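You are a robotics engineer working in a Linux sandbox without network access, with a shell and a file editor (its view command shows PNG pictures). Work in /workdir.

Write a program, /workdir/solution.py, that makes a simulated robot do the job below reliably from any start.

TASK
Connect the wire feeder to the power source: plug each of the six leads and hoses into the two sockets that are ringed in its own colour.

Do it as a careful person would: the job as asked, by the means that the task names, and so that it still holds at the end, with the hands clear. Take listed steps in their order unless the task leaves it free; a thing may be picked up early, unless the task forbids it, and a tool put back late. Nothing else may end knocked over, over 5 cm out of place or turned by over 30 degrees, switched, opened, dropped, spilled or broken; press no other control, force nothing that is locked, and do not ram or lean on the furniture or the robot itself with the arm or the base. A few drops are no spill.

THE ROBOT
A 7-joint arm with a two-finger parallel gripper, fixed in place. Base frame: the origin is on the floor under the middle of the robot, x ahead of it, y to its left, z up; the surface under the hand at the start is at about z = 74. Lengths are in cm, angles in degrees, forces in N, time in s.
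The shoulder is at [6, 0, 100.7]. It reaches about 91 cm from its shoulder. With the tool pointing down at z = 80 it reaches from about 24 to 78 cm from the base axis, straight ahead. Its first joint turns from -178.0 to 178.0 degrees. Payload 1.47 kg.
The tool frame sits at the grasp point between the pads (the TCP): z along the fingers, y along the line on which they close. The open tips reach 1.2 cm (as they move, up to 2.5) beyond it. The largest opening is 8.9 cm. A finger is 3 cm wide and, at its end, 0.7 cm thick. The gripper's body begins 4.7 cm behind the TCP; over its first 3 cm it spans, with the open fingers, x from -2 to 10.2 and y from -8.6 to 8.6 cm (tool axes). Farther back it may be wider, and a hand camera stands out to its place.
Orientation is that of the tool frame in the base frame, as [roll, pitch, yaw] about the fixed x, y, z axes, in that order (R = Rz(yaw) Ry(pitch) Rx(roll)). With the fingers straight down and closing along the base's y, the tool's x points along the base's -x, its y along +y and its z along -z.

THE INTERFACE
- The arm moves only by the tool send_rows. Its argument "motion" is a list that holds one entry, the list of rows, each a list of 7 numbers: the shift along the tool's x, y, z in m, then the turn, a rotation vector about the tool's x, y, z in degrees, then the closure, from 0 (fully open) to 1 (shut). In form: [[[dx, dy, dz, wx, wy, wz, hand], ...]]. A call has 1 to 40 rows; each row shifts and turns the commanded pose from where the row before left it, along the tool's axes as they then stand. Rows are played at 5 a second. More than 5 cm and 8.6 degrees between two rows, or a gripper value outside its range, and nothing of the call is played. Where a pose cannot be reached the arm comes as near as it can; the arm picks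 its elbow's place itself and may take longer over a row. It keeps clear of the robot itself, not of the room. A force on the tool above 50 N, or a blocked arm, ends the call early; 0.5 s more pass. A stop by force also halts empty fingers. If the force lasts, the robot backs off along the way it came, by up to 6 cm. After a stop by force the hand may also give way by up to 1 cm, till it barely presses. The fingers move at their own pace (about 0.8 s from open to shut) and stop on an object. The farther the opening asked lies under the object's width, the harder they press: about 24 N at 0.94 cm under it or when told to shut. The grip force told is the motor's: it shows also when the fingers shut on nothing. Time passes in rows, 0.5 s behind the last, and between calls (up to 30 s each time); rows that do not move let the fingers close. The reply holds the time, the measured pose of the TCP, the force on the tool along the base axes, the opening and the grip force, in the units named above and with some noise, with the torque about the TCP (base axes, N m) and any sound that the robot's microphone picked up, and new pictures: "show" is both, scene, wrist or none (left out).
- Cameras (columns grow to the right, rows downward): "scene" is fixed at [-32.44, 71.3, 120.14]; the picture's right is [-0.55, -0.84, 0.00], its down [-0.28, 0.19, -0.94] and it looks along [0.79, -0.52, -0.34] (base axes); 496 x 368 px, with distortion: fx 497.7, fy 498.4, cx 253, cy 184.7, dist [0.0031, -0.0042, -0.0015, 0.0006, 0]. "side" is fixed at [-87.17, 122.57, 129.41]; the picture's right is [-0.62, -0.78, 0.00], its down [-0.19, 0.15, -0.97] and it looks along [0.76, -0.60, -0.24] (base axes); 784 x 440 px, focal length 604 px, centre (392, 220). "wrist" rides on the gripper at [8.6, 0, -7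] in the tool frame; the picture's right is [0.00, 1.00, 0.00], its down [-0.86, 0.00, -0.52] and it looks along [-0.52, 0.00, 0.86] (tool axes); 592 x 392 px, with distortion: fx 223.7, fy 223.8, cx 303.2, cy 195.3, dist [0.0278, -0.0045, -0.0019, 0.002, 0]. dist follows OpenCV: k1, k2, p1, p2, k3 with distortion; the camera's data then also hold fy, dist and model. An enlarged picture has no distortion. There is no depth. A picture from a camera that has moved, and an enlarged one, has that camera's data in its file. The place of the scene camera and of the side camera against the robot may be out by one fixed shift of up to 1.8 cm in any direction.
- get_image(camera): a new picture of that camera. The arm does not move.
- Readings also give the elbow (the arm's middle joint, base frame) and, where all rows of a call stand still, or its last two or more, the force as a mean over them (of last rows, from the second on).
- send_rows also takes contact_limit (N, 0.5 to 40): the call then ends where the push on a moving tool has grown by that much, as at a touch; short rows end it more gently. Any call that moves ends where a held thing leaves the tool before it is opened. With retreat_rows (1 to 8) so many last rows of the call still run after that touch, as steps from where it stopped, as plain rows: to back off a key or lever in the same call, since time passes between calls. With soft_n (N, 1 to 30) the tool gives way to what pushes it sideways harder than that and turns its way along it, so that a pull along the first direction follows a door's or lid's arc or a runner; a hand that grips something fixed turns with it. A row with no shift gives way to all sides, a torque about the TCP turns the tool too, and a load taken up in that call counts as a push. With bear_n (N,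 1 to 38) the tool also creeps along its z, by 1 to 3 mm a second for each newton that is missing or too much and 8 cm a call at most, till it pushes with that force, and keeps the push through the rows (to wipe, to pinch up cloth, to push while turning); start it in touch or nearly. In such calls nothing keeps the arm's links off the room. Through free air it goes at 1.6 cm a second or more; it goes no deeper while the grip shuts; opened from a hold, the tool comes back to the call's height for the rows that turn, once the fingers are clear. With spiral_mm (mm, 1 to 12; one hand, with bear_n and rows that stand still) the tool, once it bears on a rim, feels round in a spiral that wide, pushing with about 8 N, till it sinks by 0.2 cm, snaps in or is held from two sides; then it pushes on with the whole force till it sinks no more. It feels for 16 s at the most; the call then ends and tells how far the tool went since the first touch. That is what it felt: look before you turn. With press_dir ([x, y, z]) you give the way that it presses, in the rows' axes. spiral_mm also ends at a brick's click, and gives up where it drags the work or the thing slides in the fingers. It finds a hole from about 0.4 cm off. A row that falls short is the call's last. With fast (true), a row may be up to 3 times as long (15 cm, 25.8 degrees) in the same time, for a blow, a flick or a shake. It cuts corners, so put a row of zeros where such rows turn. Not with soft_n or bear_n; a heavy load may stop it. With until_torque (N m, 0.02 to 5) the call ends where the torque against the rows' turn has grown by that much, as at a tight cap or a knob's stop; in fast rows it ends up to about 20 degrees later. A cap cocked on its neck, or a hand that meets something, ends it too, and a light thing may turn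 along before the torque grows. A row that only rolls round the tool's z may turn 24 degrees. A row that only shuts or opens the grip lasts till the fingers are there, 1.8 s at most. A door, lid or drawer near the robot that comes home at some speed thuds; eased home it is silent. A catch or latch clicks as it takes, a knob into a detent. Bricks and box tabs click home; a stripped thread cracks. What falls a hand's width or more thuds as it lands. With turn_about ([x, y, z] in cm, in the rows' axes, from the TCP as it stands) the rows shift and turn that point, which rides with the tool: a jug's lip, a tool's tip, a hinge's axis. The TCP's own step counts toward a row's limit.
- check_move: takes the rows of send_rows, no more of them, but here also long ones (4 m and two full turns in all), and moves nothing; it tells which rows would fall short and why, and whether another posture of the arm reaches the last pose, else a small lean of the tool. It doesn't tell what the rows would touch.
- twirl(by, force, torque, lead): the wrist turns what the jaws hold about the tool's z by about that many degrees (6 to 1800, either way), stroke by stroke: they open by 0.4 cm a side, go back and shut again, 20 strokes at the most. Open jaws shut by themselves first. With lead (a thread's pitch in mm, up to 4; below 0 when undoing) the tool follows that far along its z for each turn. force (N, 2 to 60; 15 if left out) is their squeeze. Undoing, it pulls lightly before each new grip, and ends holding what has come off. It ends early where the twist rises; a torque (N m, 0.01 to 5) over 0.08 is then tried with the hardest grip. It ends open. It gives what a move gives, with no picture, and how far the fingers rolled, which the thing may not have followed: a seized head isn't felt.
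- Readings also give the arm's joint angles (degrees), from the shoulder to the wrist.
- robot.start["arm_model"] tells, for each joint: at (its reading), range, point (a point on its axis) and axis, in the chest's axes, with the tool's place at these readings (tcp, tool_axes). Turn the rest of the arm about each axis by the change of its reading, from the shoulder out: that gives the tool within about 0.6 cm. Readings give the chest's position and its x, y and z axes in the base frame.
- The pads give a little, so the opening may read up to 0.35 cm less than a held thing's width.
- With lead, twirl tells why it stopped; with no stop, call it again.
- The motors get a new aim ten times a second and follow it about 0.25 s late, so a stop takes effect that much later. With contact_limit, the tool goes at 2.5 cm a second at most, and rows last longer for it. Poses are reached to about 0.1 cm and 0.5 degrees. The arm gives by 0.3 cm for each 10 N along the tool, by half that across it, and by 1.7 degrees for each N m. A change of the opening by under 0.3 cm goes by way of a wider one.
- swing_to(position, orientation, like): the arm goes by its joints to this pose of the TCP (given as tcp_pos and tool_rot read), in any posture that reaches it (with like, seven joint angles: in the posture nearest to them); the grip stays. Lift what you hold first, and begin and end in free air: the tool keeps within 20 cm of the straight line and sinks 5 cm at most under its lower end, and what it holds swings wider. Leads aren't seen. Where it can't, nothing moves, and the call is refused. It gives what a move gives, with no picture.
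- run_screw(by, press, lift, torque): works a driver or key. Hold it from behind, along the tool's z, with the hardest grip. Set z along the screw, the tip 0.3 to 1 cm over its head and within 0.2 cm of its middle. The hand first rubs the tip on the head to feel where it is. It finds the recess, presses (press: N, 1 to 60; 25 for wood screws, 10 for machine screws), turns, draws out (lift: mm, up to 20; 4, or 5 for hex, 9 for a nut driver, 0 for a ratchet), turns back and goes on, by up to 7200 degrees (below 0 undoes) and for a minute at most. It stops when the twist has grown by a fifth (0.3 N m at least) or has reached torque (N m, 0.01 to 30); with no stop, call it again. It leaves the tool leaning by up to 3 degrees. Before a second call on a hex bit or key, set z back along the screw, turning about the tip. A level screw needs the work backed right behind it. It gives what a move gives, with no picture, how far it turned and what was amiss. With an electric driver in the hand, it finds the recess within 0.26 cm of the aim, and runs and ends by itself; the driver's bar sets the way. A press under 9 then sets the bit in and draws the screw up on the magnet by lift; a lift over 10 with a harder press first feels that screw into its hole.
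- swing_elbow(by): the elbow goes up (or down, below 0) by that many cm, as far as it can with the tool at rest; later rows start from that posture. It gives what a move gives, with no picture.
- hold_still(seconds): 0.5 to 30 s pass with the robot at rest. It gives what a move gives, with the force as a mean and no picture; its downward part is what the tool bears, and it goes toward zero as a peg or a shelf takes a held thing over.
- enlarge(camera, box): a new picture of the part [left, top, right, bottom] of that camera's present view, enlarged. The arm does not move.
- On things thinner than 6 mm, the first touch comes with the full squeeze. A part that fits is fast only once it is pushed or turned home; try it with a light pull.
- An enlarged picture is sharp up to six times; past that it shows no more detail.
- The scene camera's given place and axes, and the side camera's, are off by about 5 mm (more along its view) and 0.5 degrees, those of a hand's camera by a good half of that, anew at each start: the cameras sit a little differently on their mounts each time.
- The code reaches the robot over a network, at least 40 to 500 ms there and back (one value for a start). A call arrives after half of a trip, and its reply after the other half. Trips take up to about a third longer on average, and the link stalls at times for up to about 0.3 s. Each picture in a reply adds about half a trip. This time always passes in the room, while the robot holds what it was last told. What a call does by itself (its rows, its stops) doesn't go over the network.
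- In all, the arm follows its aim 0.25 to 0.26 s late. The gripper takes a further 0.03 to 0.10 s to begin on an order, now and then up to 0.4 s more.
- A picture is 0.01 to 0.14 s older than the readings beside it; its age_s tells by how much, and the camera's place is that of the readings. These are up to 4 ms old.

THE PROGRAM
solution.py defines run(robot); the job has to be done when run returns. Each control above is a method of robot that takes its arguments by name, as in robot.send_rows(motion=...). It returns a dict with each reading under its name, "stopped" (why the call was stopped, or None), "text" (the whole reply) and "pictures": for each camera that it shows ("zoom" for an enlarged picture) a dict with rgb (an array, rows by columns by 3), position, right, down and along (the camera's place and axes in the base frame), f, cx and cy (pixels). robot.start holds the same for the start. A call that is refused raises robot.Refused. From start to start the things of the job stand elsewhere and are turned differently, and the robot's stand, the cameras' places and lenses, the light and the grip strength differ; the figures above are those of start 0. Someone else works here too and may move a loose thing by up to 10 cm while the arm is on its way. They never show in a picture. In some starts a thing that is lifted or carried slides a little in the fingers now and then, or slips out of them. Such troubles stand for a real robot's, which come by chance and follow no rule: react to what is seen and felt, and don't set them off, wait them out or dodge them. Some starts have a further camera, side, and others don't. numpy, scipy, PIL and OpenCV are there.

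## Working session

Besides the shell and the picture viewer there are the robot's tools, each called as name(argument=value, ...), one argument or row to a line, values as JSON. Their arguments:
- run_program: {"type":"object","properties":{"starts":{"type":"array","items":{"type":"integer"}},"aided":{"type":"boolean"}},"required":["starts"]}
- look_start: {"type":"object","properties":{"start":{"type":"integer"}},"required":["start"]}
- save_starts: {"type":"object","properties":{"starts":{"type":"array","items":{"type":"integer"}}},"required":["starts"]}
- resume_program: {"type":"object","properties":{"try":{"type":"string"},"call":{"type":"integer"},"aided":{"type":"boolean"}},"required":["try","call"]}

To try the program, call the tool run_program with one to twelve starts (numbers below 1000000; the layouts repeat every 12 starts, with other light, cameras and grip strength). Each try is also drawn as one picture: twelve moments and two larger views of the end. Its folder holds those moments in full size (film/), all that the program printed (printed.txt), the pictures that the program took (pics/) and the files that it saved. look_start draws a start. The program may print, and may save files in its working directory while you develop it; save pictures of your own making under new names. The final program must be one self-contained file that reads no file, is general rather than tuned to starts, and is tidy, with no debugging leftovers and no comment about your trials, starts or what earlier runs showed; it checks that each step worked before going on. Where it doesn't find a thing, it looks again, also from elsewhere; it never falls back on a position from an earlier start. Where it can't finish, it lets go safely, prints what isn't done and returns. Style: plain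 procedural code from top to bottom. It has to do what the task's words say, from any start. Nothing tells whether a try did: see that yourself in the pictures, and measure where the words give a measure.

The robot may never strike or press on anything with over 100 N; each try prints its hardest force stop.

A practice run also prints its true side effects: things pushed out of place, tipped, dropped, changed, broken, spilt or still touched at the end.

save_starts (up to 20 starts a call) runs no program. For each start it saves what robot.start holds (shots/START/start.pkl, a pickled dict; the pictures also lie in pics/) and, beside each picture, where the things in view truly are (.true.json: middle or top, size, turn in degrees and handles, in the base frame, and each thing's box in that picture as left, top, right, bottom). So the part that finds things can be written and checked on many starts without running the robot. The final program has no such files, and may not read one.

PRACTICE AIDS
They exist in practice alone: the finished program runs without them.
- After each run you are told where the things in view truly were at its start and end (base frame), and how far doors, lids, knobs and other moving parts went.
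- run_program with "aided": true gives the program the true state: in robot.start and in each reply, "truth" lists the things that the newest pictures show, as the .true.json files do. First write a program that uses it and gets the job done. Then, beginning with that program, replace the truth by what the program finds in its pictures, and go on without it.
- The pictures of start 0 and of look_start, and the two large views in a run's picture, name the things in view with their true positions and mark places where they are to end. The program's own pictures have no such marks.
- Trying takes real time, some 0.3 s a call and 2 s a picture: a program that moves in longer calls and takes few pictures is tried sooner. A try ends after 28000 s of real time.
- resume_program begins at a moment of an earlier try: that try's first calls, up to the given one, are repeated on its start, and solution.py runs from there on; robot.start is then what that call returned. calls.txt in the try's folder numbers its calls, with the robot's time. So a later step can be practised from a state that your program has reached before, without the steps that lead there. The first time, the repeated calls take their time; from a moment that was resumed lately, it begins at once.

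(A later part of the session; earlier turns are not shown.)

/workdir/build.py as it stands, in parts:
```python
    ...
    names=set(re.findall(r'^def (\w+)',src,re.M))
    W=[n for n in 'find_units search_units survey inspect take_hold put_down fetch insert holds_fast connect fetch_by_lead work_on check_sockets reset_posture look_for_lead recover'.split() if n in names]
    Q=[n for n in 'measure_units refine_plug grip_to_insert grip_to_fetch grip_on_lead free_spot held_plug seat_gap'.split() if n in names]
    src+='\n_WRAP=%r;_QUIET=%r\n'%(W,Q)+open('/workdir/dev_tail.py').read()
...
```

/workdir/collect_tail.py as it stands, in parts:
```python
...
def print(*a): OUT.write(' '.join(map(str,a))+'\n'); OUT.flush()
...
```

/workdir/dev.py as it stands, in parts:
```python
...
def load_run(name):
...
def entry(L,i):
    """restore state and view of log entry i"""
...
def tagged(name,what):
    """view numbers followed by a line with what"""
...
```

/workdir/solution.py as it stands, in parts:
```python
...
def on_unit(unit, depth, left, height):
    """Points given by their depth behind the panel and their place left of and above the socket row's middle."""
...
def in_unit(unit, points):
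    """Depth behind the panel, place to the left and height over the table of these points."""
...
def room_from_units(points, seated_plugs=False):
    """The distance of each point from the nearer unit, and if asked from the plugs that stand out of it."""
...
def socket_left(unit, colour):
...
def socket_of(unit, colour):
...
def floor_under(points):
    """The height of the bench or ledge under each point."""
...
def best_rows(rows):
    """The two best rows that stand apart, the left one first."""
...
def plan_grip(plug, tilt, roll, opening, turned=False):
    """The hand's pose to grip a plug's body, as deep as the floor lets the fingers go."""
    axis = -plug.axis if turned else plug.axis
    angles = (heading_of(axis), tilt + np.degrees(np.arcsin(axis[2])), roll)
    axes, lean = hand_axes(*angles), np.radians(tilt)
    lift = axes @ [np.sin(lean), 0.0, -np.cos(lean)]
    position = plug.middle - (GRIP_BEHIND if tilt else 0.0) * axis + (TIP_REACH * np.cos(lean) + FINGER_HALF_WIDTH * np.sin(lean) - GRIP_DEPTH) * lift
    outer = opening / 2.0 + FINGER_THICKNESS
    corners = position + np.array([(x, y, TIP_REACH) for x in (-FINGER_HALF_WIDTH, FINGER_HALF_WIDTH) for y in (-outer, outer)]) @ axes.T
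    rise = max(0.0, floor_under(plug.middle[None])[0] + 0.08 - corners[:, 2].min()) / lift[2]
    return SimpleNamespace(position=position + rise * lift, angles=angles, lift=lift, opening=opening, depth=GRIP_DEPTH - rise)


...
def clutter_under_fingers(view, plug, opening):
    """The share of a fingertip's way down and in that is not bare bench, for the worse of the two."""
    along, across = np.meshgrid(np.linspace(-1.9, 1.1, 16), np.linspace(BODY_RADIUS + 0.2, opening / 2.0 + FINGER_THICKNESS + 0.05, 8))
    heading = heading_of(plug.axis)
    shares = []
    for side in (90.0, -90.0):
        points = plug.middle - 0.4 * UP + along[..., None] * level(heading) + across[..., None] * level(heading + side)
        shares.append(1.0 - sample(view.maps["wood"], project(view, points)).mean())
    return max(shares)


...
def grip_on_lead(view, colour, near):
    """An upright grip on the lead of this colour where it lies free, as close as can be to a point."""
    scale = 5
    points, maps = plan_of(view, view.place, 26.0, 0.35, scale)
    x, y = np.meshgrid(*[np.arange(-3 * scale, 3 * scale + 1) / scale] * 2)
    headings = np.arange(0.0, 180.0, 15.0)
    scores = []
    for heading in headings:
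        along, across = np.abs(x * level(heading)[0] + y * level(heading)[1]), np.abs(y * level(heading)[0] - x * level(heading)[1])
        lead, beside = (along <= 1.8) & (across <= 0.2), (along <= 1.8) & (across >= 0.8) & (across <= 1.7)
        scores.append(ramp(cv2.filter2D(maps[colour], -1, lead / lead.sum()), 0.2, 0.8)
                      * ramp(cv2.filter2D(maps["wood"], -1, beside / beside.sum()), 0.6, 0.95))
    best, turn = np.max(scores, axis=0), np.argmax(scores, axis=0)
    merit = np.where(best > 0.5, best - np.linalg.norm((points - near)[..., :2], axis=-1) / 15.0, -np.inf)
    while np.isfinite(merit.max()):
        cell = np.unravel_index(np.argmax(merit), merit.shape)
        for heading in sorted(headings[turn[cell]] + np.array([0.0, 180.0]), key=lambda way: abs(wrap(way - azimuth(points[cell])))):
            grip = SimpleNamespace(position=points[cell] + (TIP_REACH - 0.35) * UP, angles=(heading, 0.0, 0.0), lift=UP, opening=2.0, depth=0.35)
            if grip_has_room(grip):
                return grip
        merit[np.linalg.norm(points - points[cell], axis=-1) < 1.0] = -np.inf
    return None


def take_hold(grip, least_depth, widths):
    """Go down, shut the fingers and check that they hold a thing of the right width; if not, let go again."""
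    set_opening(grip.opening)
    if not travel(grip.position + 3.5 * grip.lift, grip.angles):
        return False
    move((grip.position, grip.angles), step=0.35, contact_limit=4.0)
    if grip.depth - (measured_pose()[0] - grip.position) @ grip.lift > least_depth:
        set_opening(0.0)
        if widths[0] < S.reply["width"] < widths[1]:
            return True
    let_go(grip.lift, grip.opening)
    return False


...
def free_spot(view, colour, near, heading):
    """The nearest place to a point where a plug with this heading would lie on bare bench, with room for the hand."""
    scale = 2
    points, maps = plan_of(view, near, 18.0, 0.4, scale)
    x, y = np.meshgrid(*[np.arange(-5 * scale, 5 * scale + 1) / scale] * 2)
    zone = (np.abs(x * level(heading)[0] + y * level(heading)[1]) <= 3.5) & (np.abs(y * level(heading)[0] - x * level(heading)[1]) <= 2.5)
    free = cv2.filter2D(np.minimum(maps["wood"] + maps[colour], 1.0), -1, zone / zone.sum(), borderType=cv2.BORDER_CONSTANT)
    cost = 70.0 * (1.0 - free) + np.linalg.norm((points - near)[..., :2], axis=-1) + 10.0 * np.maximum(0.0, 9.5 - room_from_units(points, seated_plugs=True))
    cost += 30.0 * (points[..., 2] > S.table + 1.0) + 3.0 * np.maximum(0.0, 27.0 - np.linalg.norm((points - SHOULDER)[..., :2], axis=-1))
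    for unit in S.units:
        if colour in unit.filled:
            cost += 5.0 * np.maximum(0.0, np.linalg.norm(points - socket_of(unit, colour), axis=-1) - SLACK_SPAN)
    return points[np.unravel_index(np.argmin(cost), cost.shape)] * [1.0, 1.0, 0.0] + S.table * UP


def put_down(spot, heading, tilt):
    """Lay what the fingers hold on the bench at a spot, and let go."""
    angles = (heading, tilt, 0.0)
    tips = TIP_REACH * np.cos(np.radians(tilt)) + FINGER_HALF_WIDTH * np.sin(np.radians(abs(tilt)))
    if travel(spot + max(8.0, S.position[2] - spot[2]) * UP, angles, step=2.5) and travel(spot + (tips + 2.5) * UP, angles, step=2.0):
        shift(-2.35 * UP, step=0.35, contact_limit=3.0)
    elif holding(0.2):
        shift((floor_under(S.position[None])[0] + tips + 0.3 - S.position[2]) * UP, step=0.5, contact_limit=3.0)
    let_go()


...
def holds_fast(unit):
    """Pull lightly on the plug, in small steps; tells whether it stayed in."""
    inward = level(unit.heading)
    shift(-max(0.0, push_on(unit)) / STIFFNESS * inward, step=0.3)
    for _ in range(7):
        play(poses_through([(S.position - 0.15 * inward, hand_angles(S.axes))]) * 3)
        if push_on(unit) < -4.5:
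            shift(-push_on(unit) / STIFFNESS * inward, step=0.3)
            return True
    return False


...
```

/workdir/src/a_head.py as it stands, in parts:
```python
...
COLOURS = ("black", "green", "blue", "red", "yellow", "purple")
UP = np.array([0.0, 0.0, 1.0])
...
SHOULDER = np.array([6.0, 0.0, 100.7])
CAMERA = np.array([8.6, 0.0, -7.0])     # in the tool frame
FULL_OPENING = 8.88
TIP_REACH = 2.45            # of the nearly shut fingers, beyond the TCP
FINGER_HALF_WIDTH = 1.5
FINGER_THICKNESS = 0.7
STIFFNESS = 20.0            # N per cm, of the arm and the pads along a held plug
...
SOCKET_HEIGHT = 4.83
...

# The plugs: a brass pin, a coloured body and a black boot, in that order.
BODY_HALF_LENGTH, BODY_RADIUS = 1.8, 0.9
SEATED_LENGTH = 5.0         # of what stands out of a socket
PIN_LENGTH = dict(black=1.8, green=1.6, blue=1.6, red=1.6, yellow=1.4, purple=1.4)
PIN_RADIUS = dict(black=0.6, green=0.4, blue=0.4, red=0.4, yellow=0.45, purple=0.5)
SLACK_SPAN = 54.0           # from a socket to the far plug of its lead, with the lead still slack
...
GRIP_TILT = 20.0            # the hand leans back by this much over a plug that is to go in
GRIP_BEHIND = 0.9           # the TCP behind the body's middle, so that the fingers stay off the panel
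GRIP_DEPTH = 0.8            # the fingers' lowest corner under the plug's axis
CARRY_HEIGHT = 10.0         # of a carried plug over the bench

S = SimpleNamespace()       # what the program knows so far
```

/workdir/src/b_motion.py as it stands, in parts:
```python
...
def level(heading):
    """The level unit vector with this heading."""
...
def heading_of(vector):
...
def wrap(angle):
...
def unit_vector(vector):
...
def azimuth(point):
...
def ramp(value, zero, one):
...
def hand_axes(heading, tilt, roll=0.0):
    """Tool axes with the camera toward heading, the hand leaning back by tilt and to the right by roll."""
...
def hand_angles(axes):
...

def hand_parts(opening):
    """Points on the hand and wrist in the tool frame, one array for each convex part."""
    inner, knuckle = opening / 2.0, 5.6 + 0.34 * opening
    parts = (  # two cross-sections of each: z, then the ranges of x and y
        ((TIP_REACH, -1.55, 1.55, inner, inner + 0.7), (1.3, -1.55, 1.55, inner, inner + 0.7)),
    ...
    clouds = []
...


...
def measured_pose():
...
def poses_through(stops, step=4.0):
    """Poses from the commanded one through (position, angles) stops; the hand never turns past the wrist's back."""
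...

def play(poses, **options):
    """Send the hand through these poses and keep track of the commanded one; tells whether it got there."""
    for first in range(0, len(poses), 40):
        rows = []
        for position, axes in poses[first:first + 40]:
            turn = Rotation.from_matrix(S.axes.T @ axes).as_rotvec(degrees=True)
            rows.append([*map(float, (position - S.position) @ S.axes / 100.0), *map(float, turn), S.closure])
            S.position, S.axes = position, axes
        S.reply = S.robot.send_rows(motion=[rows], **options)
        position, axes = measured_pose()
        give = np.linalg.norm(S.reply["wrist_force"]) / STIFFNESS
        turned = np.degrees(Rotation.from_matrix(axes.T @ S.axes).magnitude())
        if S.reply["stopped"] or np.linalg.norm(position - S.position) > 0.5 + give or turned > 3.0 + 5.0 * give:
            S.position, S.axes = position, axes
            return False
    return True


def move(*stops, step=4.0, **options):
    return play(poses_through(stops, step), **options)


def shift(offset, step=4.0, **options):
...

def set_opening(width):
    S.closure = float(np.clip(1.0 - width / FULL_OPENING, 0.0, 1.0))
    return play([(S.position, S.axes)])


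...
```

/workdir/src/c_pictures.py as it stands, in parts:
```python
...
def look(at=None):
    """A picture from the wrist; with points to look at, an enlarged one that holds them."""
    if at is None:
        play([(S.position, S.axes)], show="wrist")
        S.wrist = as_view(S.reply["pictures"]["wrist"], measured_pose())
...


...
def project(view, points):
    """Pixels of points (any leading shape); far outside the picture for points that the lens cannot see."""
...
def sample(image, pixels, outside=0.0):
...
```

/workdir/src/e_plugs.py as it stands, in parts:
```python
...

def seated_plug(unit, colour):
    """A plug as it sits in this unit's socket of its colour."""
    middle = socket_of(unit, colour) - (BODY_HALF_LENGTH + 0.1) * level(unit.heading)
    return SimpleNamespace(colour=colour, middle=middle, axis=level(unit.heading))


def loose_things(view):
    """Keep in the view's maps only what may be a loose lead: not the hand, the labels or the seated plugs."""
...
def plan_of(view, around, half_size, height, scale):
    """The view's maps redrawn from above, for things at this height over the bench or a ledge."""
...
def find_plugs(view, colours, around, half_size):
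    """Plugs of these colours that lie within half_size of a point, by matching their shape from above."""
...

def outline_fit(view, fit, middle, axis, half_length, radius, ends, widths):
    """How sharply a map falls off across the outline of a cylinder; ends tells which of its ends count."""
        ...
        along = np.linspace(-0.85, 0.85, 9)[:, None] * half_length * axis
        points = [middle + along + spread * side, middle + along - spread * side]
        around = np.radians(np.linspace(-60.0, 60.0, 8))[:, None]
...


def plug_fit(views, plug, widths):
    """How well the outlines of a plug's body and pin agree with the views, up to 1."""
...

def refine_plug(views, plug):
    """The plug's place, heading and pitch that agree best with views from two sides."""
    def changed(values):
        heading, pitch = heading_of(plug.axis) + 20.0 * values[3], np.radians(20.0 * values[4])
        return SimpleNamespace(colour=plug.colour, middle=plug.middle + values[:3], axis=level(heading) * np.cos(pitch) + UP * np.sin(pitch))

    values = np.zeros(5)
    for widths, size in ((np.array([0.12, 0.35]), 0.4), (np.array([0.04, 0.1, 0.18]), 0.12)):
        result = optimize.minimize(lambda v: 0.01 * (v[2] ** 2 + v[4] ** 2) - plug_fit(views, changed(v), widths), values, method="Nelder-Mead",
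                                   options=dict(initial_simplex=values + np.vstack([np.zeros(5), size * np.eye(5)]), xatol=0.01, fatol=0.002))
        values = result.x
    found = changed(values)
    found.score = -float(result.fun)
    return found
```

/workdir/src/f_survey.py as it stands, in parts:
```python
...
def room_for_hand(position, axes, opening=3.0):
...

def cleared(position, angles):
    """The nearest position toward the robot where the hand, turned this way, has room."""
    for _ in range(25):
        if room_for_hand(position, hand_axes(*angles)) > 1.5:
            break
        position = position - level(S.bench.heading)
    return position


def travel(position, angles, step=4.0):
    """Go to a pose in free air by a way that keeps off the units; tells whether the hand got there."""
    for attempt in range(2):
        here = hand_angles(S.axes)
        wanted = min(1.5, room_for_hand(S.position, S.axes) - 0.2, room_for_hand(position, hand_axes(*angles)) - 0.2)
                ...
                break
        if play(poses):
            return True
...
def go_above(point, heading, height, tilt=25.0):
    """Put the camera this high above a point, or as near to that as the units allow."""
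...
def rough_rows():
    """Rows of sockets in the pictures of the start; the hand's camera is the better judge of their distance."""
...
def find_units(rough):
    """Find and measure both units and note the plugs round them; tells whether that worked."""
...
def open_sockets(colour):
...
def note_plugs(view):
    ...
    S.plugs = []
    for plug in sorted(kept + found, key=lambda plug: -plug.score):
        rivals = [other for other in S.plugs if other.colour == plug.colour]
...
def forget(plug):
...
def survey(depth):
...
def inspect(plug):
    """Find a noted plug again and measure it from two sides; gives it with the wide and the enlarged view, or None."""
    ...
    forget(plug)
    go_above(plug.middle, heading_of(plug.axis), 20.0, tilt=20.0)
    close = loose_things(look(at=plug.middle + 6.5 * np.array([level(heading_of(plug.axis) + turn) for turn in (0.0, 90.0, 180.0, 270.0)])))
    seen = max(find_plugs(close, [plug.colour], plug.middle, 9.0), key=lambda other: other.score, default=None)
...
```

View /workdir/v/m.png

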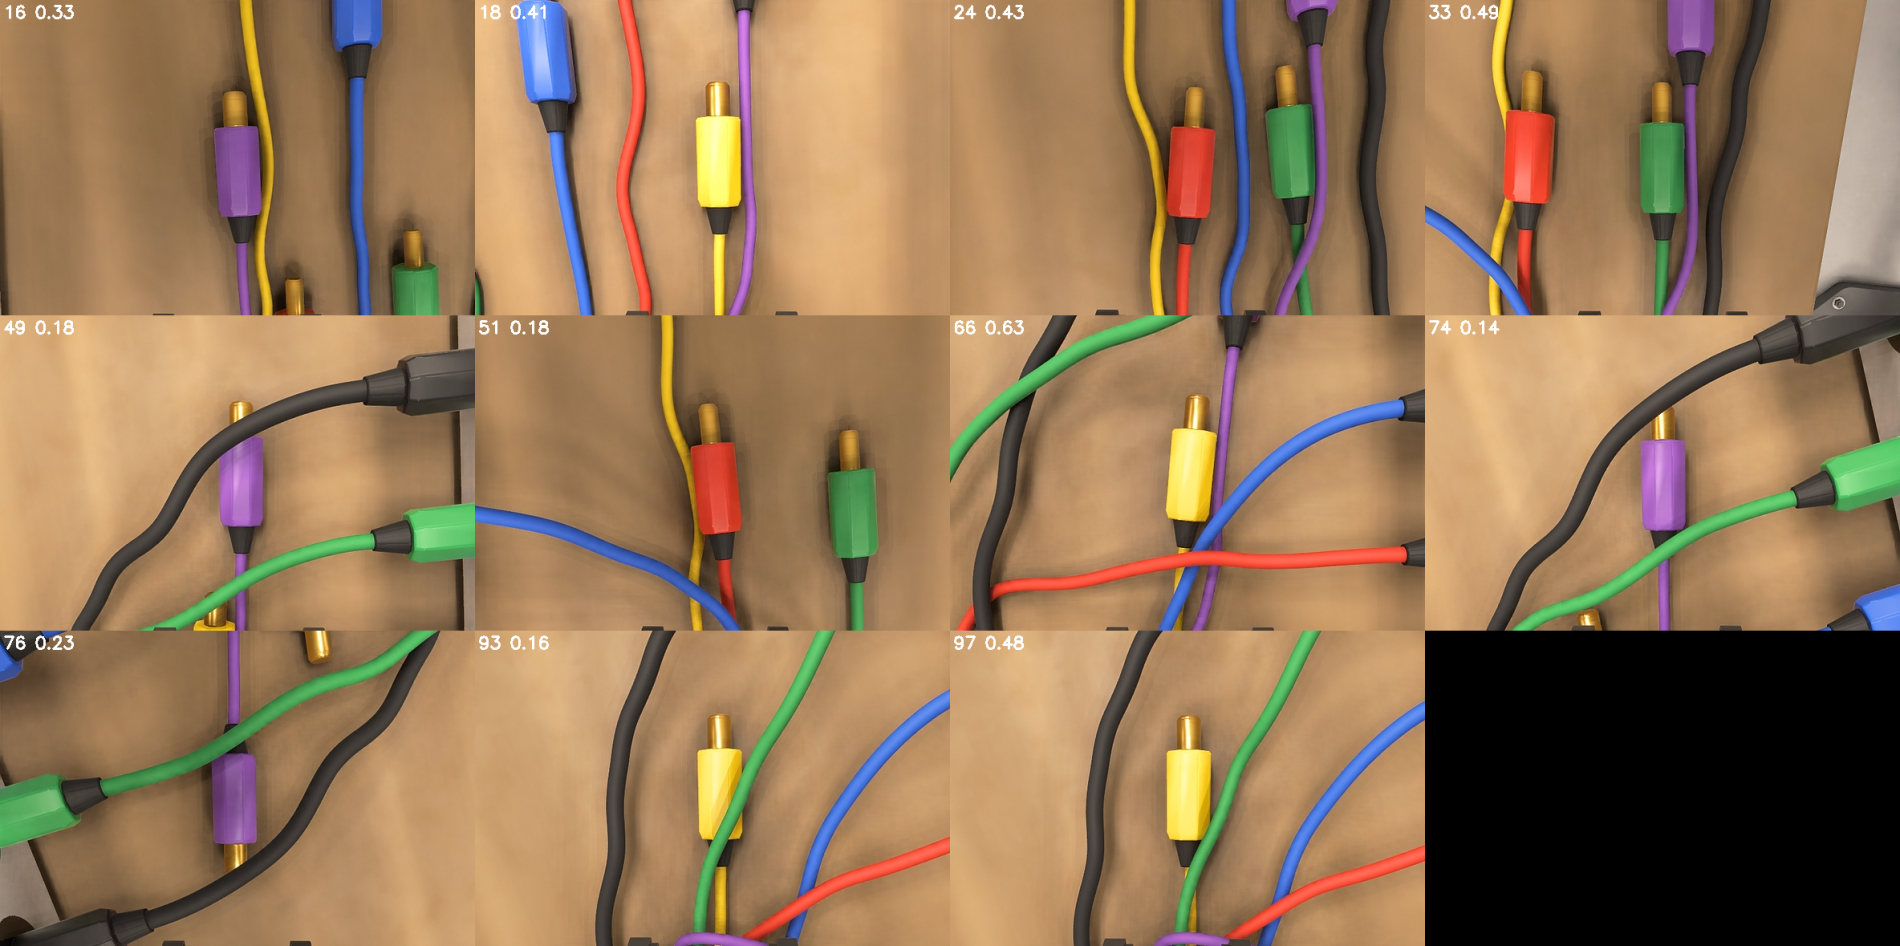

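```bash
cd /workdir
python3 - <<'E'
def sub(path,*pairs):
    s=open(path).read()
    for a,b in pairs:
        assert a in s,(path,a)
        s=s.replace(a,b)
    open(path,'w').write(s)
def cut(path,a,b,new):
    s=open(path).read(); i=s.index(a); j=s.index(b,i) if b else len(s)
    open(path,'w').write(s[:i]+new+s[j:])
sub('src/a_head.py',("yellow=0.45, purple=0.5","yellow=0.5, purple=0.5"),
 ("BODY_HALF_LENGTH, BODY_RADIUS = 1.8, 0.9","BODY_HALF_LENGTH, BODY_RADIUS, CHAMFER = 1.8, 0.89, 0.1"),
 ("a brass pin, a coloured body and a black boot","a brass pin, a coloured eight-sided body and a black boot"),
 ("FULL_OPENING = 8.88","ARM_LENGTH, WRIST_OFFSET, HAND_LENGTH = 64.0, 7.6, 26.5\nFULL_OPENING = 8.88"))
cut('src/b_motion.py','def play(','def move(','''def play(poses, **options):
    """Send the hand through these poses and keep track of the commanded one; tells whether it got there."""
    for first in range(0, len(poses), 40):
        rows = []
        for position, axes in poses[first:first + 40]:
            turn = Rotation.from_matrix(S.axes.T @ axes).as_rotvec(degrees=True)
            rows.append([*map(float, (position - S.position) @ S.axes / 100.0), *map(float, turn), S.closure])
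            S.position, S.axes = position, axes
        S.reply = S.robot.send_rows(motion=[rows], **options)
        position, axes = measured_pose()
        give = np.linalg.norm(S.reply["wrist_force"]) / STIFFNESS
        lag = Rotation.from_matrix(S.axes.T @ axes).as_rotvec(degrees=True)
        if S.reply["stopped"] or np.linalg.norm(position - S.position) > 0.8 + give or np.linalg.norm(lag) > 4.0 + 5.0 * give:
            S.position, S.axes = position, axes
            return False
        if give < 0.13:     # rows are relative, so in free air the readings keep the reckoning from drifting
            S.position, S.axes = (S.position + position) / 2.0, S.axes @ Rotation.from_rotvec(lag / 2.0, degrees=True).as_matrix()
    return True


''')
sub('src/b_motion.py',('''def set_opening(width):
    S.closure = float(np.clip(1.0 - width / FULL_OPENING, 0.0, 1.0))
    return play([(S.position, S.axes)])''','''def stand(rows=1, **options):
    return play([(S.position, S.axes)] * rows, **options)


def closure_for(opening):
    return float(np.clip(1.0 - opening / FULL_OPENING, 0.0, 1.0))


def set_opening(opening):
    S.closure = closure_for(opening)
    stand()'''),('''def hand_parts(opening):''','''def in_reach(position, axes):
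    """Whether the wrist joint of a hand at this pose lies within the arm's length of the shoulder."""
    wrist = (position - HAND_LENGTH * axes[:, 2] - SHOULDER) @ axes
    return np.hypot(np.hypot(wrist[0], wrist[1]) - WRIST_OFFSET, wrist[2]) < ARM_LENGTH


def hand_parts(opening):'''))
sub('src/c_pictures.py',('play([(S.position, S.axes)], show="wrist")','stand(show="wrist")'),('    play([(S.position, S.axes)])\n',''))
cut('src/e_plugs.py','def refine_plug',None,'''def refine_plug(views, plug):
    """The lying plug's place and heading that agree best with views from two sides."""
    def posed(values):
        return SimpleNamespace(colour=plug.colour, middle=plug.middle + values[:3], axis=level(heading_of(plug.axis) + 20.0 * values[3]))

    values = np.zeros(4)
    for widths, size in ((np.array([0.12, 0.35]), 0.4), (np.array([0.04, 0.1, 0.18]), 0.12)):
        result = optimize.minimize(lambda v: 0.02 * v[2] ** 2 - plug_fit(views, posed(v), widths), values, method="Nelder-Mead",
                                   options=dict(initial_simplex=values + np.vstack([np.zeros(4), size * np.eye(4)]), xatol=0.01, fatol=0.002))
        values = result.x
    found = posed(values)
    found.score = -float(result.fun)
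    return found


def plug_outlines(view, plug, spin):
    """The outlines of a plug's body and pin in a view, as convex polygons."""
    side = unit_vector(np.cross(UP, plug.axis))
    end, corner = BODY_HALF_LENGTH, BODY_RADIUS / np.cos(np.pi / 8.0)
    tip, pin = end + PIN_LENGTH[plug.colour], PIN_RADIUS[plug.colour]
    outlines = []
    for count, sections in ((8, ((-end, corner - CHAMFER), (CHAMFER - end, corner), (end - CHAMFER, corner), (end, corner - CHAMFER))),
                            (24, ((end, pin), (tip - CHAMFER, pin), (tip, pin - CHAMFER)))):
        around = spin + (np.arange(count)[:, None] + 0.5) * 2.0 * np.pi / count
        spokes = np.cos(around) * side + np.sin(around) * np.cross(plug.axis, side)
        pixels = project(view, np.vstack([plug.middle + along * plug.axis + radius * spokes for along, radius in sections]))
        outlines.append(pixels[cv2.convexHull(pixels.astype(np.float32), returnPoints=False)[:, 0]])
    return outlines


def normals_of(outline):
    return unit_vector((np.roll(outline, -1, axis=0) - outline)[:, ::-1] * [1.0, -1.0])


def outside_of(outline, pixels):
    """How far each pixel lies outside a convex polygon."""
    return np.max(np.sum((pixels[:, None] - outline) * normals_of(outline), axis=-1), axis=1)


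def edges_near(image, outline, reach):
    """For points all round an outline, the nearest strong edge within reach pixels, and its strength."""
    lengths = np.r_[0.0, np.cumsum(np.linalg.norm(np.roll(outline, -1, axis=0) - outline, axis=1))]
    marks = np.arange(0.0, lengths[-1], 3.0)
    sides = np.searchsorted(lengths, marks, side="right") - 1
    normals = normals_of(outline)[sides]
    points = outline[sides] + (marks - lengths[sides])[:, None] * normals[:, ::-1] * [-1.0, 1.0]
    offsets = np.arange(-reach, reach + 0.1, 0.25)
    inner, outer = (np.stack([sample(image[..., channel], points[:, None] + (offsets + way)[:, None] * normals[:, None], np.nan)
                              for channel in range(3)], axis=-1) for way in (-1.0, 1.0))
    steps = np.nan_to_num(np.linalg.norm(outer - inner, axis=-1))
    best = np.argmax(steps * np.exp(-0.5 * (offsets / reach) ** 2), axis=1)
    return points + offsets[best, None] * normals, steps[np.arange(len(best)), best]


def fit_held_plug(view, colour, middle, lean):
    """From a guess, the held plug's middle in the tool frame, its lean from the tool's x and the share of its outline that fits."""
    position, axes = view.hand
    image = cv2.GaussianBlur(np.sqrt(view.rgb.astype(np.float32) / 255.0), (0, 0), 0.8)
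    priors = np.array([3.0, 10.0, 3.0, 9.0, 30.0, 10.0])      # for the shifts, the lean, the sideways slant and the spin

    def posed(values):
        axis = unit_vector(np.array([np.cos(np.radians(lean) + values[3]), values[4], np.sin(np.radians(lean) + values[3])]))
        return SimpleNamespace(colour=colour, middle=position + axes @ (middle + values[:3]), axis=axes @ axis)

    def misfit(values):
        outlines = plug_outlines(view, posed(values), values[5])
        return np.r_[outside_of(outlines[0], edges[0]), outside_of(outlines[1], edges[1]), priors * values]

    slides = np.arange(-1.5, 1.51, 0.1)[:, None] * np.array([np.cos(np.radians(lean)), 0.0, np.sin(np.radians(lean)), 0.0, 0.0, 0.0])
    values = max(slides, key=lambda slide: plug_fit([view], posed(slide), np.array([0.06, 0.2])))
    for reach in np.array([0.25, 0.18, 0.12, 0.07, 0.045, 0.045]) * view.lens[0, 0] / 12.0:
        outlines = plug_outlines(view, posed(values), values[5])
        found = [edges_near(image, outline, reach) for outline in outlines]
        edges = [pixels[(strength > 0.04) & (outside_of(other, pixels) > 3.0)] for (pixels, strength), other in zip(found, outlines[::-1])]
        for _ in range(3):
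            errors = misfit(values)
            slopes = np.stack([(misfit(values + 1e-3 * way) - errors) / 1e-3 for way in np.eye(6)], axis=1)
            weights = np.r_[1.0 / np.hypot(1.0, errors[:-6] / max(0.6, reach / 4.0)), np.ones(6)]
            values = values - np.linalg.lstsq(slopes * weights[:, None], errors * weights, rcond=None)[0]
    share = np.sum(np.abs(misfit(values)[:-6]) < 1.0) / sum(len(pixels) for pixels, _ in found)
    return middle + values[:3] * [1.0, 0.0, 1.0], lean + float(np.degrees(values[3])), float(share)


def seat_gap(view, unit, colour):
    """How far the plug in this socket stands off the panel; None if there is no plug of its colour."""
    gaps = np.arange(-0.3, 1.65, 0.05)
    seats = [seated_plug(unit, colour, gap) for gap in gaps]
    fits = [outline_fit(view, view.maps[colour], seat.middle, seat.axis, BODY_HALF_LENGTH, BODY_RADIUS, (-1,), np.array([0.08, 0.2]), sides=False)
            for seat in seats]
    seat = seats[int(np.argmax(fits))]
    body = seat.middle + np.linspace(-1.4, 1.0, 9)[:, None] * seat.axis
    return float(gaps[np.argmax(fits)]) if max(fits) > 0.15 and sample(view.maps[colour], project(view, body)).mean() > 0.5 else None
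''')
sub('src/e_plugs.py',('''def seated_plug(unit, colour):
    """A plug as it sits in this unit's socket of its colour."""
    middle = socket_of(unit, colour) - (BODY_HALF_LENGTH + 0.1) * level(unit.heading)''','''def seated_plug(unit, colour, gap):
    """A plug as it sits in this unit's socket of its colour, with its body this far off the panel."""
    middle = socket_of(unit, colour) - (BODY_HALF_LENGTH + gap) * level(unit.heading)'''),
 ("radius, ends, widths):","radius, ends, widths, sides=True):"),
 ("points = [middle + along + spread * side, middle + along - spread * side]","points = [middle + along + spread * side, middle + along - spread * side] if sides else []"))
cut('src/f_survey.py','def cleared(','def travel(','''def cleared(position, angles):
    """The nearest position toward the robot where the hand, turned this way, has room and is within reach."""
    for _ in range(25):
        if room_for_hand(position, hand_axes(*angles)) < 1.5:
            position = position - level(S.bench.heading)
        elif not in_reach(position, hand_axes(*angles)):
            position = position - level(azimuth(position))
        else:
            break
    return position


''')
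sub('src/f_survey.py',('''    go_above(plug.middle, heading_of(plug.axis), 20.0, tilt=20.0)
''','''    go_above(plug.middle, heading_of(plug.axis), 20.0, tilt=GRIP_TILT)
'''),("        if play(poses):","        if play(poses + poses[-1:]):"),
("key=lambda plug: -plug.score):","key=lambda plug: -plug.score - 0.3 * (plug.score > 0.65 and any(plug is new for new in found))):"))
E
cat > src/g_handling.py <<'E'


# ---------------------------------------------------------------- taking hold

def tips_below(tilt):
    """How far the fingers' lowest corner lies under the TCP."""
    return TIP_REACH * np.cos(np.radians(tilt)) + FINGER_HALF_WIDTH * np.sin(np.radians(abs(tilt)))


def plan_grip(plug, tilt, roll, opening, turned=False):
    """The hand's pose to grip a plug's body, as deep as the floor lets the fingers go."""
    angles = (heading_of(plug.axis) + 180.0 * turned, tilt, roll)
    axes, floor = hand_axes(*angles), floor_under(plug.middle[None])[0]
    lift = axes @ [np.sin(np.radians(tilt)), 0.0, -np.cos(np.radians(tilt))]
    middle = plug.middle + np.clip(floor + BODY_RADIUS - plug.middle[2], -0.5, 0.5) * UP
    position = middle - GRIP_BEHIND * tilt / GRIP_TILT * level(angles[0]) + (tips_below(tilt) - GRIP_DEPTH) * lift
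    outer = opening / 2.0 + FINGER_THICKNESS
    corners = position + np.array([(x, y, TIP_REACH) for x in (-FINGER_HALF_WIDTH, FINGER_HALF_WIDTH) for y in (-outer, outer)]) @ axes.T
    rise = max(0.0, floor + 0.05 - corners[:, 2].min()) / lift[2]
    return SimpleNamespace(position=position + rise * lift, angles=angles, lift=lift, opening=opening, depth=GRIP_DEPTH - rise)


def grip_has_room(grip):
    axes = hand_axes(*grip.angles)
    return (abs(wrap(grip.angles[0] - azimuth(grip.position))) < 150.0 and in_reach(grip.position + 2.0 * grip.lift, axes)
            and min(room_for_hand(grip.position + rise * grip.lift, axes, grip.opening) for rise in (0.0, 2.0, 4.0)) > 0.3)


def clutter_under_fingers(view, plug, opening):
    """The share of a fingertip's way down and in that is not bare bench, for the worse of the two."""
    along, across = np.meshgrid(np.linspace(-1.9, 1.1, 16), np.linspace(BODY_RADIUS + 0.2, opening / 2.0 + FINGER_THICKNESS + 0.05, 8))
    shares = []
    for side in (90.0, -90.0):
        points = plug.middle - 0.4 * UP + along[..., None] * plug.axis + across[..., None] * level(heading_of(plug.axis) + side)
        shares.append(1.0 - sample(view.maps["wood"], project(view, points)).mean())
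    return max(shares)


def grip_to_insert(plug, view):
    """The least rolled grip with which the plug can go straight to its socket; None if there is no room for one."""
    wide_enough = clutter_under_fingers(view, plug, 2.9) < 0.05
    for tilt, roll, side in itertools.product((GRIP_TILT, 30.0), (0.0, 5.0, 10.0, 14.0, 18.0, 22.0, 25.0), (1.0, -1.0)):
        grip = plan_grip(plug, tilt, side * roll, 2.9 if wide_enough and roll < 6.0 else 2.25)
        if grip_has_room(grip):
            return grip
    return None


def grip_to_fetch(plug):
    """A nearly upright grip, either way round and rolled as far as need be, that is good enough to move the plug."""
    for roll, side, tilt, turned in itertools.product((0.0, 8.0, 14.0, 19.0, 24.0, 29.0), (1.0, -1.0), (0.0, 10.0), (False, True)):
        grip = plan_grip(plug, tilt, side * roll, 2.25, turned)
        if grip_has_room(grip):
            return grip
    return None


def grip_on_lead(view, colour, near):
    """An upright grip on the lead of this colour where it lies free, as close as can be to a point."""
    scale = 5
    points, maps = plan_of(view, view.place, 26.0, 0.35, scale)
    x, y = np.meshgrid(*[np.arange(-3 * scale, 3 * scale + 1) / scale] * 2)
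    headings = np.arange(0.0, 180.0, 15.0)
    scores = []
    for heading in headings:
        along, across = np.abs(x * level(heading)[0] + y * level(heading)[1]), np.abs(y * level(heading)[0] - x * level(heading)[1])
        lead, beside = (along <= 1.8) & (across <= 0.2), (along <= 1.8) & (across >= 0.8) & (across <= 1.7)
        scores.append(ramp(cv2.filter2D(maps[colour], -1, lead / lead.sum()), 0.2, 0.8)
                      * ramp(cv2.filter2D(maps["wood"], -1, beside / beside.sum()), 0.6, 0.95))
    best, turn = np.max(scores, axis=0), np.argmax(scores, axis=0)
    merit = np.where(best > 0.5, best - np.linalg.norm((points - near)[..., :2], axis=-1) / 15.0, -np.inf)
    for unit in S.units:
        if colour in unit.filled:
            merit[np.linalg.norm(points - socket_of(unit, colour), axis=-1) < 16.0] = -np.inf
    while np.isfinite(merit.max()):
        cell = np.unravel_index(np.argmax(merit), merit.shape)
        ways = sorted(headings[turn[cell]] + np.array([0.0, 180.0]), key=lambda way: abs(wrap(way - azimuth(points[cell]))))
        for tilt, heading in itertools.product((0.0, 15.0), ways):
            axes = hand_axes(heading, tilt)
            position = points[cell] - 0.35 * UP - axes @ [-FINGER_HALF_WIDTH * (tilt > 0.0), 0.0, TIP_REACH]
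            grip = SimpleNamespace(position=position, angles=(heading, tilt, 0.0), lift=UP, opening=2.0, depth=0.35)
            if grip_has_room(grip):
                return grip
        merit[np.linalg.norm(points - points[cell], axis=-1) < 1.0] = -np.inf
    return None


def take_hold(grip, widths):
    """Go down, shut the fingers and check that they hold a thing of the right width; if not, let go again."""
    S.closure = closure_for(grip.opening)
    if not travel(grip.position + 3.0 * grip.lift, grip.angles):
        return False
    move((grip.position, grip.angles), step=0.4, contact_limit=6.0)
    if grip.depth - (measured_pose()[0] - grip.position) @ grip.lift > -0.15:
        set_opening(0.0)
        if widths[0] < S.reply["width"] < widths[1]:
            return True
    let_go(grip.lift, grip.opening + 0.3)
    return False


def rise(way):
    """Go up to the carrying height, setting out along this way."""
    angles, first = hand_angles(S.axes), S.position + 2.5 * way
    second = first + max(0.0, S.table + CARRY_HEIGHT + 2.0 - first[2]) * UP
    return play(poses_through([(first, angles), (cleared(second, angles), angles)], step=1.8))


def let_go(way=UP, opening=2.9):
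    set_opening(opening)
    rise(way)


def holding(least=1.4):
    return S.reply["width"] > least


def free_spot(view, colour, near, heading):
    """The nearest place to a point where a plug with this heading would lie on bare bench, with room for the hand."""
    scale = 2
    points, maps = plan_of(view, near, 20.0, 0.4, scale)
    x, y = np.meshgrid(*[np.arange(-5 * scale, 5 * scale + 1) / scale] * 2)
    zone = (np.abs(x * level(heading)[0] + y * level(heading)[1]) <= 3.5) & (np.abs(y * level(heading)[0] - x * level(heading)[1]) <= 2.5)
    free = cv2.filter2D(np.minimum(maps["wood"] + maps[colour], 1.0), -1, zone / zone.sum(), borderType=cv2.BORDER_CONSTANT)
    radius = np.linalg.norm((points - SHOULDER)[..., :2], axis=-1)
    cost = (70.0 * (1.0 - free) + np.linalg.norm((points - near)[..., :2], axis=-1) + 30.0 * (points[..., 2] > S.table + 1.0)
            + 10.0 * np.maximum(0.0, 8.5 - room_from_units(points, seated_plugs=True)) + 4.0 * np.maximum(0.0, np.abs(radius - 48.0) - 21.0))
    for unit in S.units:
        if colour in unit.filled:
            cost += 5.0 * np.maximum(0.0, np.linalg.norm(points - socket_of(unit, colour), axis=-1) - SLACK_SPAN)
    return points[np.unravel_index(np.argmin(cost), cost.shape)] * [1.0, 1.0, 0.0] + S.table * UP


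def put_down(spot, heading, tilt):
    """Lay what the fingers hold on the bench at a spot, and let go."""
    angles = (heading, tilt, 0.0)
    if travel(cleared(spot + max(7.0, S.position[2] - spot[2]) * UP, angles), angles, step=2.5):
        travel(cleared(spot + (tips_below(tilt) + 2.5) * UP, angles), angles, step=2.0)
    if holding(0.15):
        shift((floor_under(S.position[None])[0] + tips_below(tilt) + 0.1 - S.position[2]) * UP, step=0.4, contact_limit=4.0)
    let_go()


def fetch(grip, widths, spot, heading):
    """Move a plug or its lead to a better place; tells whether the fingers got hold of it."""
    if not take_hold(grip, widths):
        return False
    shift(4.0 * grip.lift, step=1.0)
    put_down(spot, heading, grip.angles[1])
    return True


# ---------------------------------------------------------------- plugging in

def along_plug(lean):
    """The way that a held plug points, in the tool frame."""
    return np.array([np.cos(np.radians(lean)), 0.0, np.sin(np.radians(lean))])


def measure_hold(hold):
    """Look at how the plug sits between the fingers; tells whether it can go into a socket like that."""
    position, axes = measured_pose()
    view = look(at=position + (hold.middle + np.array([[-3.0], [4.9]]) * along_plug(hold.lean)) @ axes.T)
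    fits = [fit_held_plug(view, hold.colour, hold.middle, hold.lean + change) for change in (0.0, -10.0, 10.0)]
    hold.middle, hold.lean, share = max(fits, key=lambda fit: fit[2])
    ahead_of_fingers = (hold.middle - [FINGER_HALF_WIDTH, 0.0, TIP_REACH]) @ along_plug(hold.lean) + BODY_HALF_LENGTH
    return share > 0.3 and LEAST_TILT - 3.0 < hold.lean < 42.0 and ahead_of_fingers > 0.05


def pose_at_socket(unit, hold, gap):
    """The hand's pose that puts the held plug in line with its socket, its body this far off the panel."""
    angles = (unit.heading, max(hold.lean, LEAST_TILT), 0.0)
    front = hold.middle + BODY_HALF_LENGTH * along_plug(hold.lean)
    return socket_of(unit, hold.colour) - gap * level(unit.heading) - hand_axes(*angles) @ front, angles


def gap_left(unit, hold):
    return float((pose_at_socket(unit, hold, 0.0)[0] - measured_pose()[0]) @ level(unit.heading))


def push_home(unit, hold):
    """Push till the plug snaps in, harder if it has entered but sticks; tells whether it is home."""
    for force in (22.0, 32.0):
        move(pose_at_socket(unit, hold, -force / STIFFNESS), step=0.25, contact_limit=force)
        if "snap" in S.reply["text"] or gap_left(unit, hold) < 0.05:
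            return True
        if gap_left(unit, hold) > PIN_LENGTH[hold.colour] - 0.4:
            break
    return False


def feel_home(unit, hold):
    """Touch the socket's rim, feel round for the hole and push; tells whether the plug is home."""
    move(pose_at_socket(unit, hold, PIN_LENGTH[hold.colour] - 0.6), step=0.2, contact_limit=3.0)
    stand(5, bear_n=22.0, spiral_mm=6.0, press_dir=[float(part) for part in level(unit.heading) @ S.axes])
    S.position, S.axes = measured_pose()
    if "snap" in S.reply["text"]:
        return True
    if gap_left(unit, hold) > PIN_LENGTH[hold.colour] - 0.4:
        return False
    shift(2.2 * level(unit.heading), step=0.25, contact_limit=30.0)
    return "snap" in S.reply["text"] or gap_left(unit, hold) < 0.05


def holds_fast(unit):
    """Pull lightly on the plug, in small steps; tells whether it stayed in."""
    inward = level(unit.heading)
    for _ in range(6):
        pull = float(np.array(S.reply["wrist_force"]) @ inward)
        if pull > 4.5:
            shift(pull / STIFFNESS * inward)
            return True
        play([(S.position - (min(7.0 - pull, 25.0) / STIFFNESS - 0.05) * inward, S.axes)] * 3)
    return False


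def release(unit):
    let_go(unit_vector(UP - 0.45 * level(unit.heading)))


def insert(unit, hold):
    """Bring the held plug to its socket, push it home, try it and let go; tells whether it sits."""
    pin = PIN_LENGTH[hold.colour]
    position, angles = pose_at_socket(unit, hold, pin + 2.5)
    if not (travel(position + (CARRY_HEIGHT - SOCKET_HEIGHT) * UP, angles, step=2.5) and move((position, angles), step=1.3)):
        return False
    for seat in (push_home, feel_home, feel_home):
        if not (holding() and measure_hold(hold)):
            return False
        poses = poses_through([pose_at_socket(unit, hold, pin + 0.6)], step=1.0)
        play(poses + poses[-1:])
        if seat(unit, hold) and holding() and holds_fast(unit):
            release(unit)
            return True
        move(pose_at_socket(unit, hold, pin + 2.5), step=0.5)
    return False


def hold_on(plug):
    """How a plug that has just been gripped sits in the hand."""
    position, axes = measured_pose()
    along = plug.axis @ axes
    return SimpleNamespace(colour=plug.colour, middle=(plug.middle - position) @ axes * [1.0, 0.0, 1.0],
                           lean=float(np.degrees(np.arctan2(along[2], along[0]))))


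def reseat(unit, colour, gap):
    """Grip a plug that stands proud of its socket and push it home."""
    plug, angles = seated_plug(unit, colour, gap), (unit.heading, GRIP_TILT, 0.0)
    position = plug.middle - GRIP_BEHIND * plug.axis + (tips_below(GRIP_TILT) - GRIP_DEPTH) * UP
    if take_hold(SimpleNamespace(position=position, angles=angles, lift=UP, opening=3.0, depth=GRIP_DEPTH), (1.5, 2.2)):
        push_home(unit, hold_on(plug))
        shift(float(np.array(S.reply["wrist_force"]) @ plug.axis) / STIFFNESS * plug.axis)
        release(unit)
E
cat > src/h_job.py <<'E'


# ---------------------------------------------------------------- the job

def other_end(plug):
    return next((other for other in S.plugs if other.colour == plug.colour and other is not plug), None)


def unit_for(plug):
    """The unit that this end of a lead goes to, chosen so that the lead gets no curl."""
    units, other = open_sockets(plug.colour), other_end(plug)
    if len(units) == 1 or other is None:
        return min(units, key=lambda unit: np.linalg.norm(socket_of(unit, plug.colour) - plug.middle))
    this, that, chord = (wrap(heading_of(way) - S.bench.heading) for way in (plug.axis, other.axis, other.middle - plug.middle))
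    bend = wrap(chord - this - 180.0) + wrap(that - chord) - that + this
    return units[0] if bend > 0.0 else units[1]


def setbacks_of(plug):
    return sum(colour == plug.colour and np.linalg.norm(place - plug.middle) < 5.0 for colour, place in S.setbacks)


def cost_of(plug):
    """The lowest goes first: plugs that seated leads would cover, and whose own lead covers or drags no other plug."""
    unit = unit_for(plug)
    cost = float(room_from_units(plug.middle[None])[0]) + 0.03 * np.linalg.norm(plug.middle - S.position)
    cost += 12.0 * ramp(abs(in_unit(S.bench, plug.middle)[1]), 30.0, 38.0)
    for other in S.plugs:
        if other is not plug:
            depth, left, _ = in_unit(unit, other.middle)
            toward_middle = (left - socket_left(unit, plug.colour)) * (-1.0 if unit is S.units[0] else 1.0)
            cost += 14.0 * (depth > -17.0 and -5.0 < toward_middle < 13.0)
    if other_end(plug) is not None:
        cost += 0.5 * max(0.0, np.linalg.norm(socket_of(unit, plug.colour) - other_end(plug).middle) - SLACK_SPAN)
    return cost + 12.0 * setbacks_of(plug) ** 2 + 20.0 * (plug.score < 0.55)


def connect(plug, grip, wide):
    """Take a plug to its socket; if it won't go in, lay it down again."""
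    unit = unit_for(plug)
    if not take_hold(grip, (1.6, 2.05)):
        return False
    hold, heading = hold_on(plug), heading_of(plug.axis)
    if rise(grip.lift) and insert(unit, hold):
        unit.filled.add(plug.colour)
        forget(plug)
        return True
    if holding(0.15):
        rise(UP)
        spot = free_spot(wide, plug.colour, plug.middle, heading)
        put_down(spot, heading, float(np.clip(hold.lean, 10.0, 30.0)))
    else:
        spot = S.position * [1.0, 1.0, 0.0] + S.table * UP
        let_go()
    plug.middle = spot + BODY_RADIUS * UP
    return False


def fetch_by_body(plug, grip, wide):
    """Lay a plug down where it has room, pointing a way that the hand can take it from."""
    turn = wrap(heading_of(plug.axis) - azimuth(plug.middle))
    change = np.clip(turn, -115.0, 115.0) - turn
    spot = free_spot(wide, plug.colour, plug.middle, heading_of(plug.axis) + change)
    if fetch(grip, (1.4, 2.9), spot, grip.angles[0] + change):
        plug.middle, plug.axis = spot + BODY_RADIUS * UP, level(heading_of(plug.axis) + change)


def fetch_by_lead(plug, wide):
    """Draw a plug that cannot be gripped into the open by its lead."""
    grip = grip_on_lead(wide, plug.colour, plug.middle)
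    if grip is not None:
        go_above(grip.position - TIP_REACH * UP, grip.angles[0], 21.0, tilt=GRIP_TILT)
        grip = grip_on_lead(loose_things(look()), plug.colour, grip.position)
    if grip is not None:
        target = free_spot(wide, plug.colour, plug.middle, heading_of(plug.axis))
        spot = free_spot(wide, plug.colour, grip.position + target - plug.middle, grip.angles[0])
        if fetch(grip, (0.15, 1.3), spot, grip.angles[0]):
            plug.middle = (plug.middle + spot - grip.position) * [1.0, 1.0, 0.0] + (S.table + BODY_RADIUS) * UP


def work_on(noted):
    """One go at a plug: plug it in, or where that fails move it to a better place, by its body or by its lead."""
    found = inspect(noted)
    place = noted.middle
    if found is not None:
        plug, wide, close = found
        place, setbacks = plug.middle, setbacks_of(plug)
        grip = grip_to_insert(plug, close) if setbacks % 3 == 0 else None
        if grip is not None:
            if connect(plug, grip, wide):
                return
        else:
            grip = grip_to_fetch(plug) if setbacks % 3 < 2 else None
            if grip is not None:
                fetch_by_body(plug, grip, wide)
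            else:
                fetch_by_lead(plug, wide)
    S.setbacks.append((noted.colour, place))


def socket_gaps(unit):
    """For each colour, how far the plug in this unit's socket stands off the panel; None for an empty socket."""
    gaps = {}
    for colours in (unit.colours[3:], unit.colours[:3]):
        middle = np.mean([seated_plug(unit, colour, 1.0).middle for colour in colours], axis=0)
        go_above(middle, unit.heading, 19.0, tilt=GRIP_TILT)
        view = look(at=middle + 8.0 * np.array([level(unit.heading + 90.0), level(unit.heading - 90.0)]))
        gaps.update({colour: seat_gap(view, unit, colour) for colour in colours})
    return gaps


def check_sockets():
    """Look at every socket, push home the plugs that stand proud and note which sockets are filled."""
    for unit in S.units:
        gaps = socket_gaps(unit)
        for _ in range(2):
            proud = [colour for colour, gap in gaps.items() if gap is not None and gap > SEATED_GAP]
            for colour in proud:
                reseat(unit, colour, gaps[colour])
            if proud:
                gaps = socket_gaps(unit)
        unit.filled = {colour for colour, gap in gaps.items() if gap is not None}
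        unit.proud = {colour for colour in unit.filled if gaps[colour] > SEATED_GAP}


def run(robot):
    S.robot, S.reply, S.closure = robot, robot.start, closure_for(1.0)
    S.position, S.axes = measured_pose()
    S.mount, S.table, S.units, S.plugs, S.setbacks = np.zeros(6), 74.0, [], [], []
    S.bench = SimpleNamespace(heading=azimuth(S.position))
    if not find_units(best_rows(rough_rows())):
        print("Not done: the two rows of sockets were not found, so no lead is plugged in.")
        return

    for depth in (-16.0, -21.0, -11.0, -16.0, None):
        while len(S.setbacks) < MOST_SETBACKS:
            plugs = [plug for plug in S.plugs if open_sockets(plug.colour) and setbacks_of(plug) < 6]
            if not plugs:
                break
            work_on(min(plugs, key=cost_of))
        check_sockets()
        if depth is None or len(S.setbacks) >= MOST_SETBACKS or not any(open_sockets(colour) for colour in COLOURS):
            break
        survey(depth)

    go_above(on_unit(S.bench, -14.0, 0.0, 0.0), S.bench.heading, 28.0, tilt=5.0)
    for unit, name in zip(S.units, ("left", "right")):
        for colour in COLOURS:
            if colour not in unit.filled - unit.proud:
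                print(f"Not done: the {colour} lead is not fully plugged into the {name} unit.")
E
python3 - <<'E'
s=open('/workdir/src/a_head.py').read()
s=s.replace('''CARRY_HEIGHT = 10.0         # of a carried plug over the bench
''','''LEAST_TILT = 13.0           # with less, the camera would meet the case as the plug goes in
CARRY_HEIGHT = 10.0         # of a carried plug over the bench
SEATED_GAP = 0.28           # a plug that stands farther off the panel has not snapped in
MOST_SETBACKS = 14
''')
open('/workdir/src/a_head.py','w').write(s)
s=open('/workdir/build.py').read()
s=s.replace("fetch insert","insert push_home feel_home reseat fetch_by_body").replace("held_plug seat_gap","fit_held_plug socket_gaps measure_hold gap_left")
open('/workdir/build.py','w').write(s)
E
python3 build.py; cat > t7.py <<'E'
from dev import *
name='011_start2'; L=load_run(name)
for i in (129,130):
    v=entry(L,i)
    for u in S.units[i-129:i-128]: print({c:seat_gap(v,u,c) for c in u.colours})
v=entry(L,21); print(fit_held_plug(v,'red',np.array([0.15,0,2.3]),20.))
for n,l in tagged(name,'refine_plug')[:16]:
    w=loose_things(entry(L,n-1)); v=loose_things(entry(L,n)); c=l.split('<')[1].split()[0]
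    if c=='purple': continue
    t=min([t for t in L[n]['truth'] if t['name']==c+' plug'],key=lambda t:np.linalg.norm(np.array(t['centre'])-v.place))
    P=max(find_plugs(v,[c],np.array(t['centre']),9),key=lambda p:p.score); Q=refine_plug([w,v],P);e=Q.middle+Q.axis*(PIN_LENGTH[c]-1.2)/2-t['centre']
    print(c,round(P.score,2),round(Q.score,2),np.round([e@Q.axis,e@np.cross(UP,Q.axis),e[2]],2),round((heading_of(Q.axis)-t['yaw'])%180-90,1))
E
python3 t7.py
```

```text
{'purple': None, 'yellow': None, 'red': -0.050000000000000044, 'blue': -0.10000000000000003, 'green': -5.551115123125783e-17, 'black': -0.3}
{'yellow': -0.050000000000000044, 'blue': -0.050000000000000044, 'purple': -0.10000000000000003, 'red': -0.050000000000000044, 'black': None, 'green': None}
(array([0.05688324, 0.        , 2.49061566]), 17.877998990398016, 0.6774193548387096)
yellow 0.99 0.68 [-0.07 -0.04  0.36] -0.4
yellow 0.73 0.64 [-0.08  0.09  0.01] 0.2
red 0.96 0.61 [-0.08  0.01  0.2 ] 1.7
red 0.99 0.65 [-0.04 -0.11  0.37] 1.4
blue 1.0 0.76 [ 0.01 -0.06  0.11] 0.2
blue 0.99 0.78 [-0.06  0.06  0.34] -0.1
green 1.0 0.76 [-0.1  -0.04  0.12] 0.7
black 0.98 0.54 [-0.05 -0.11 -0.23] 0.5
black 0.94 0.46 [-0.04 -0.04  0.09] 2.6
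green 0.99 0.79 [0.01 0.1  0.24] 0.3
red 0.9 0.65 [-0.04 -0.12  0.37] 0.7
```

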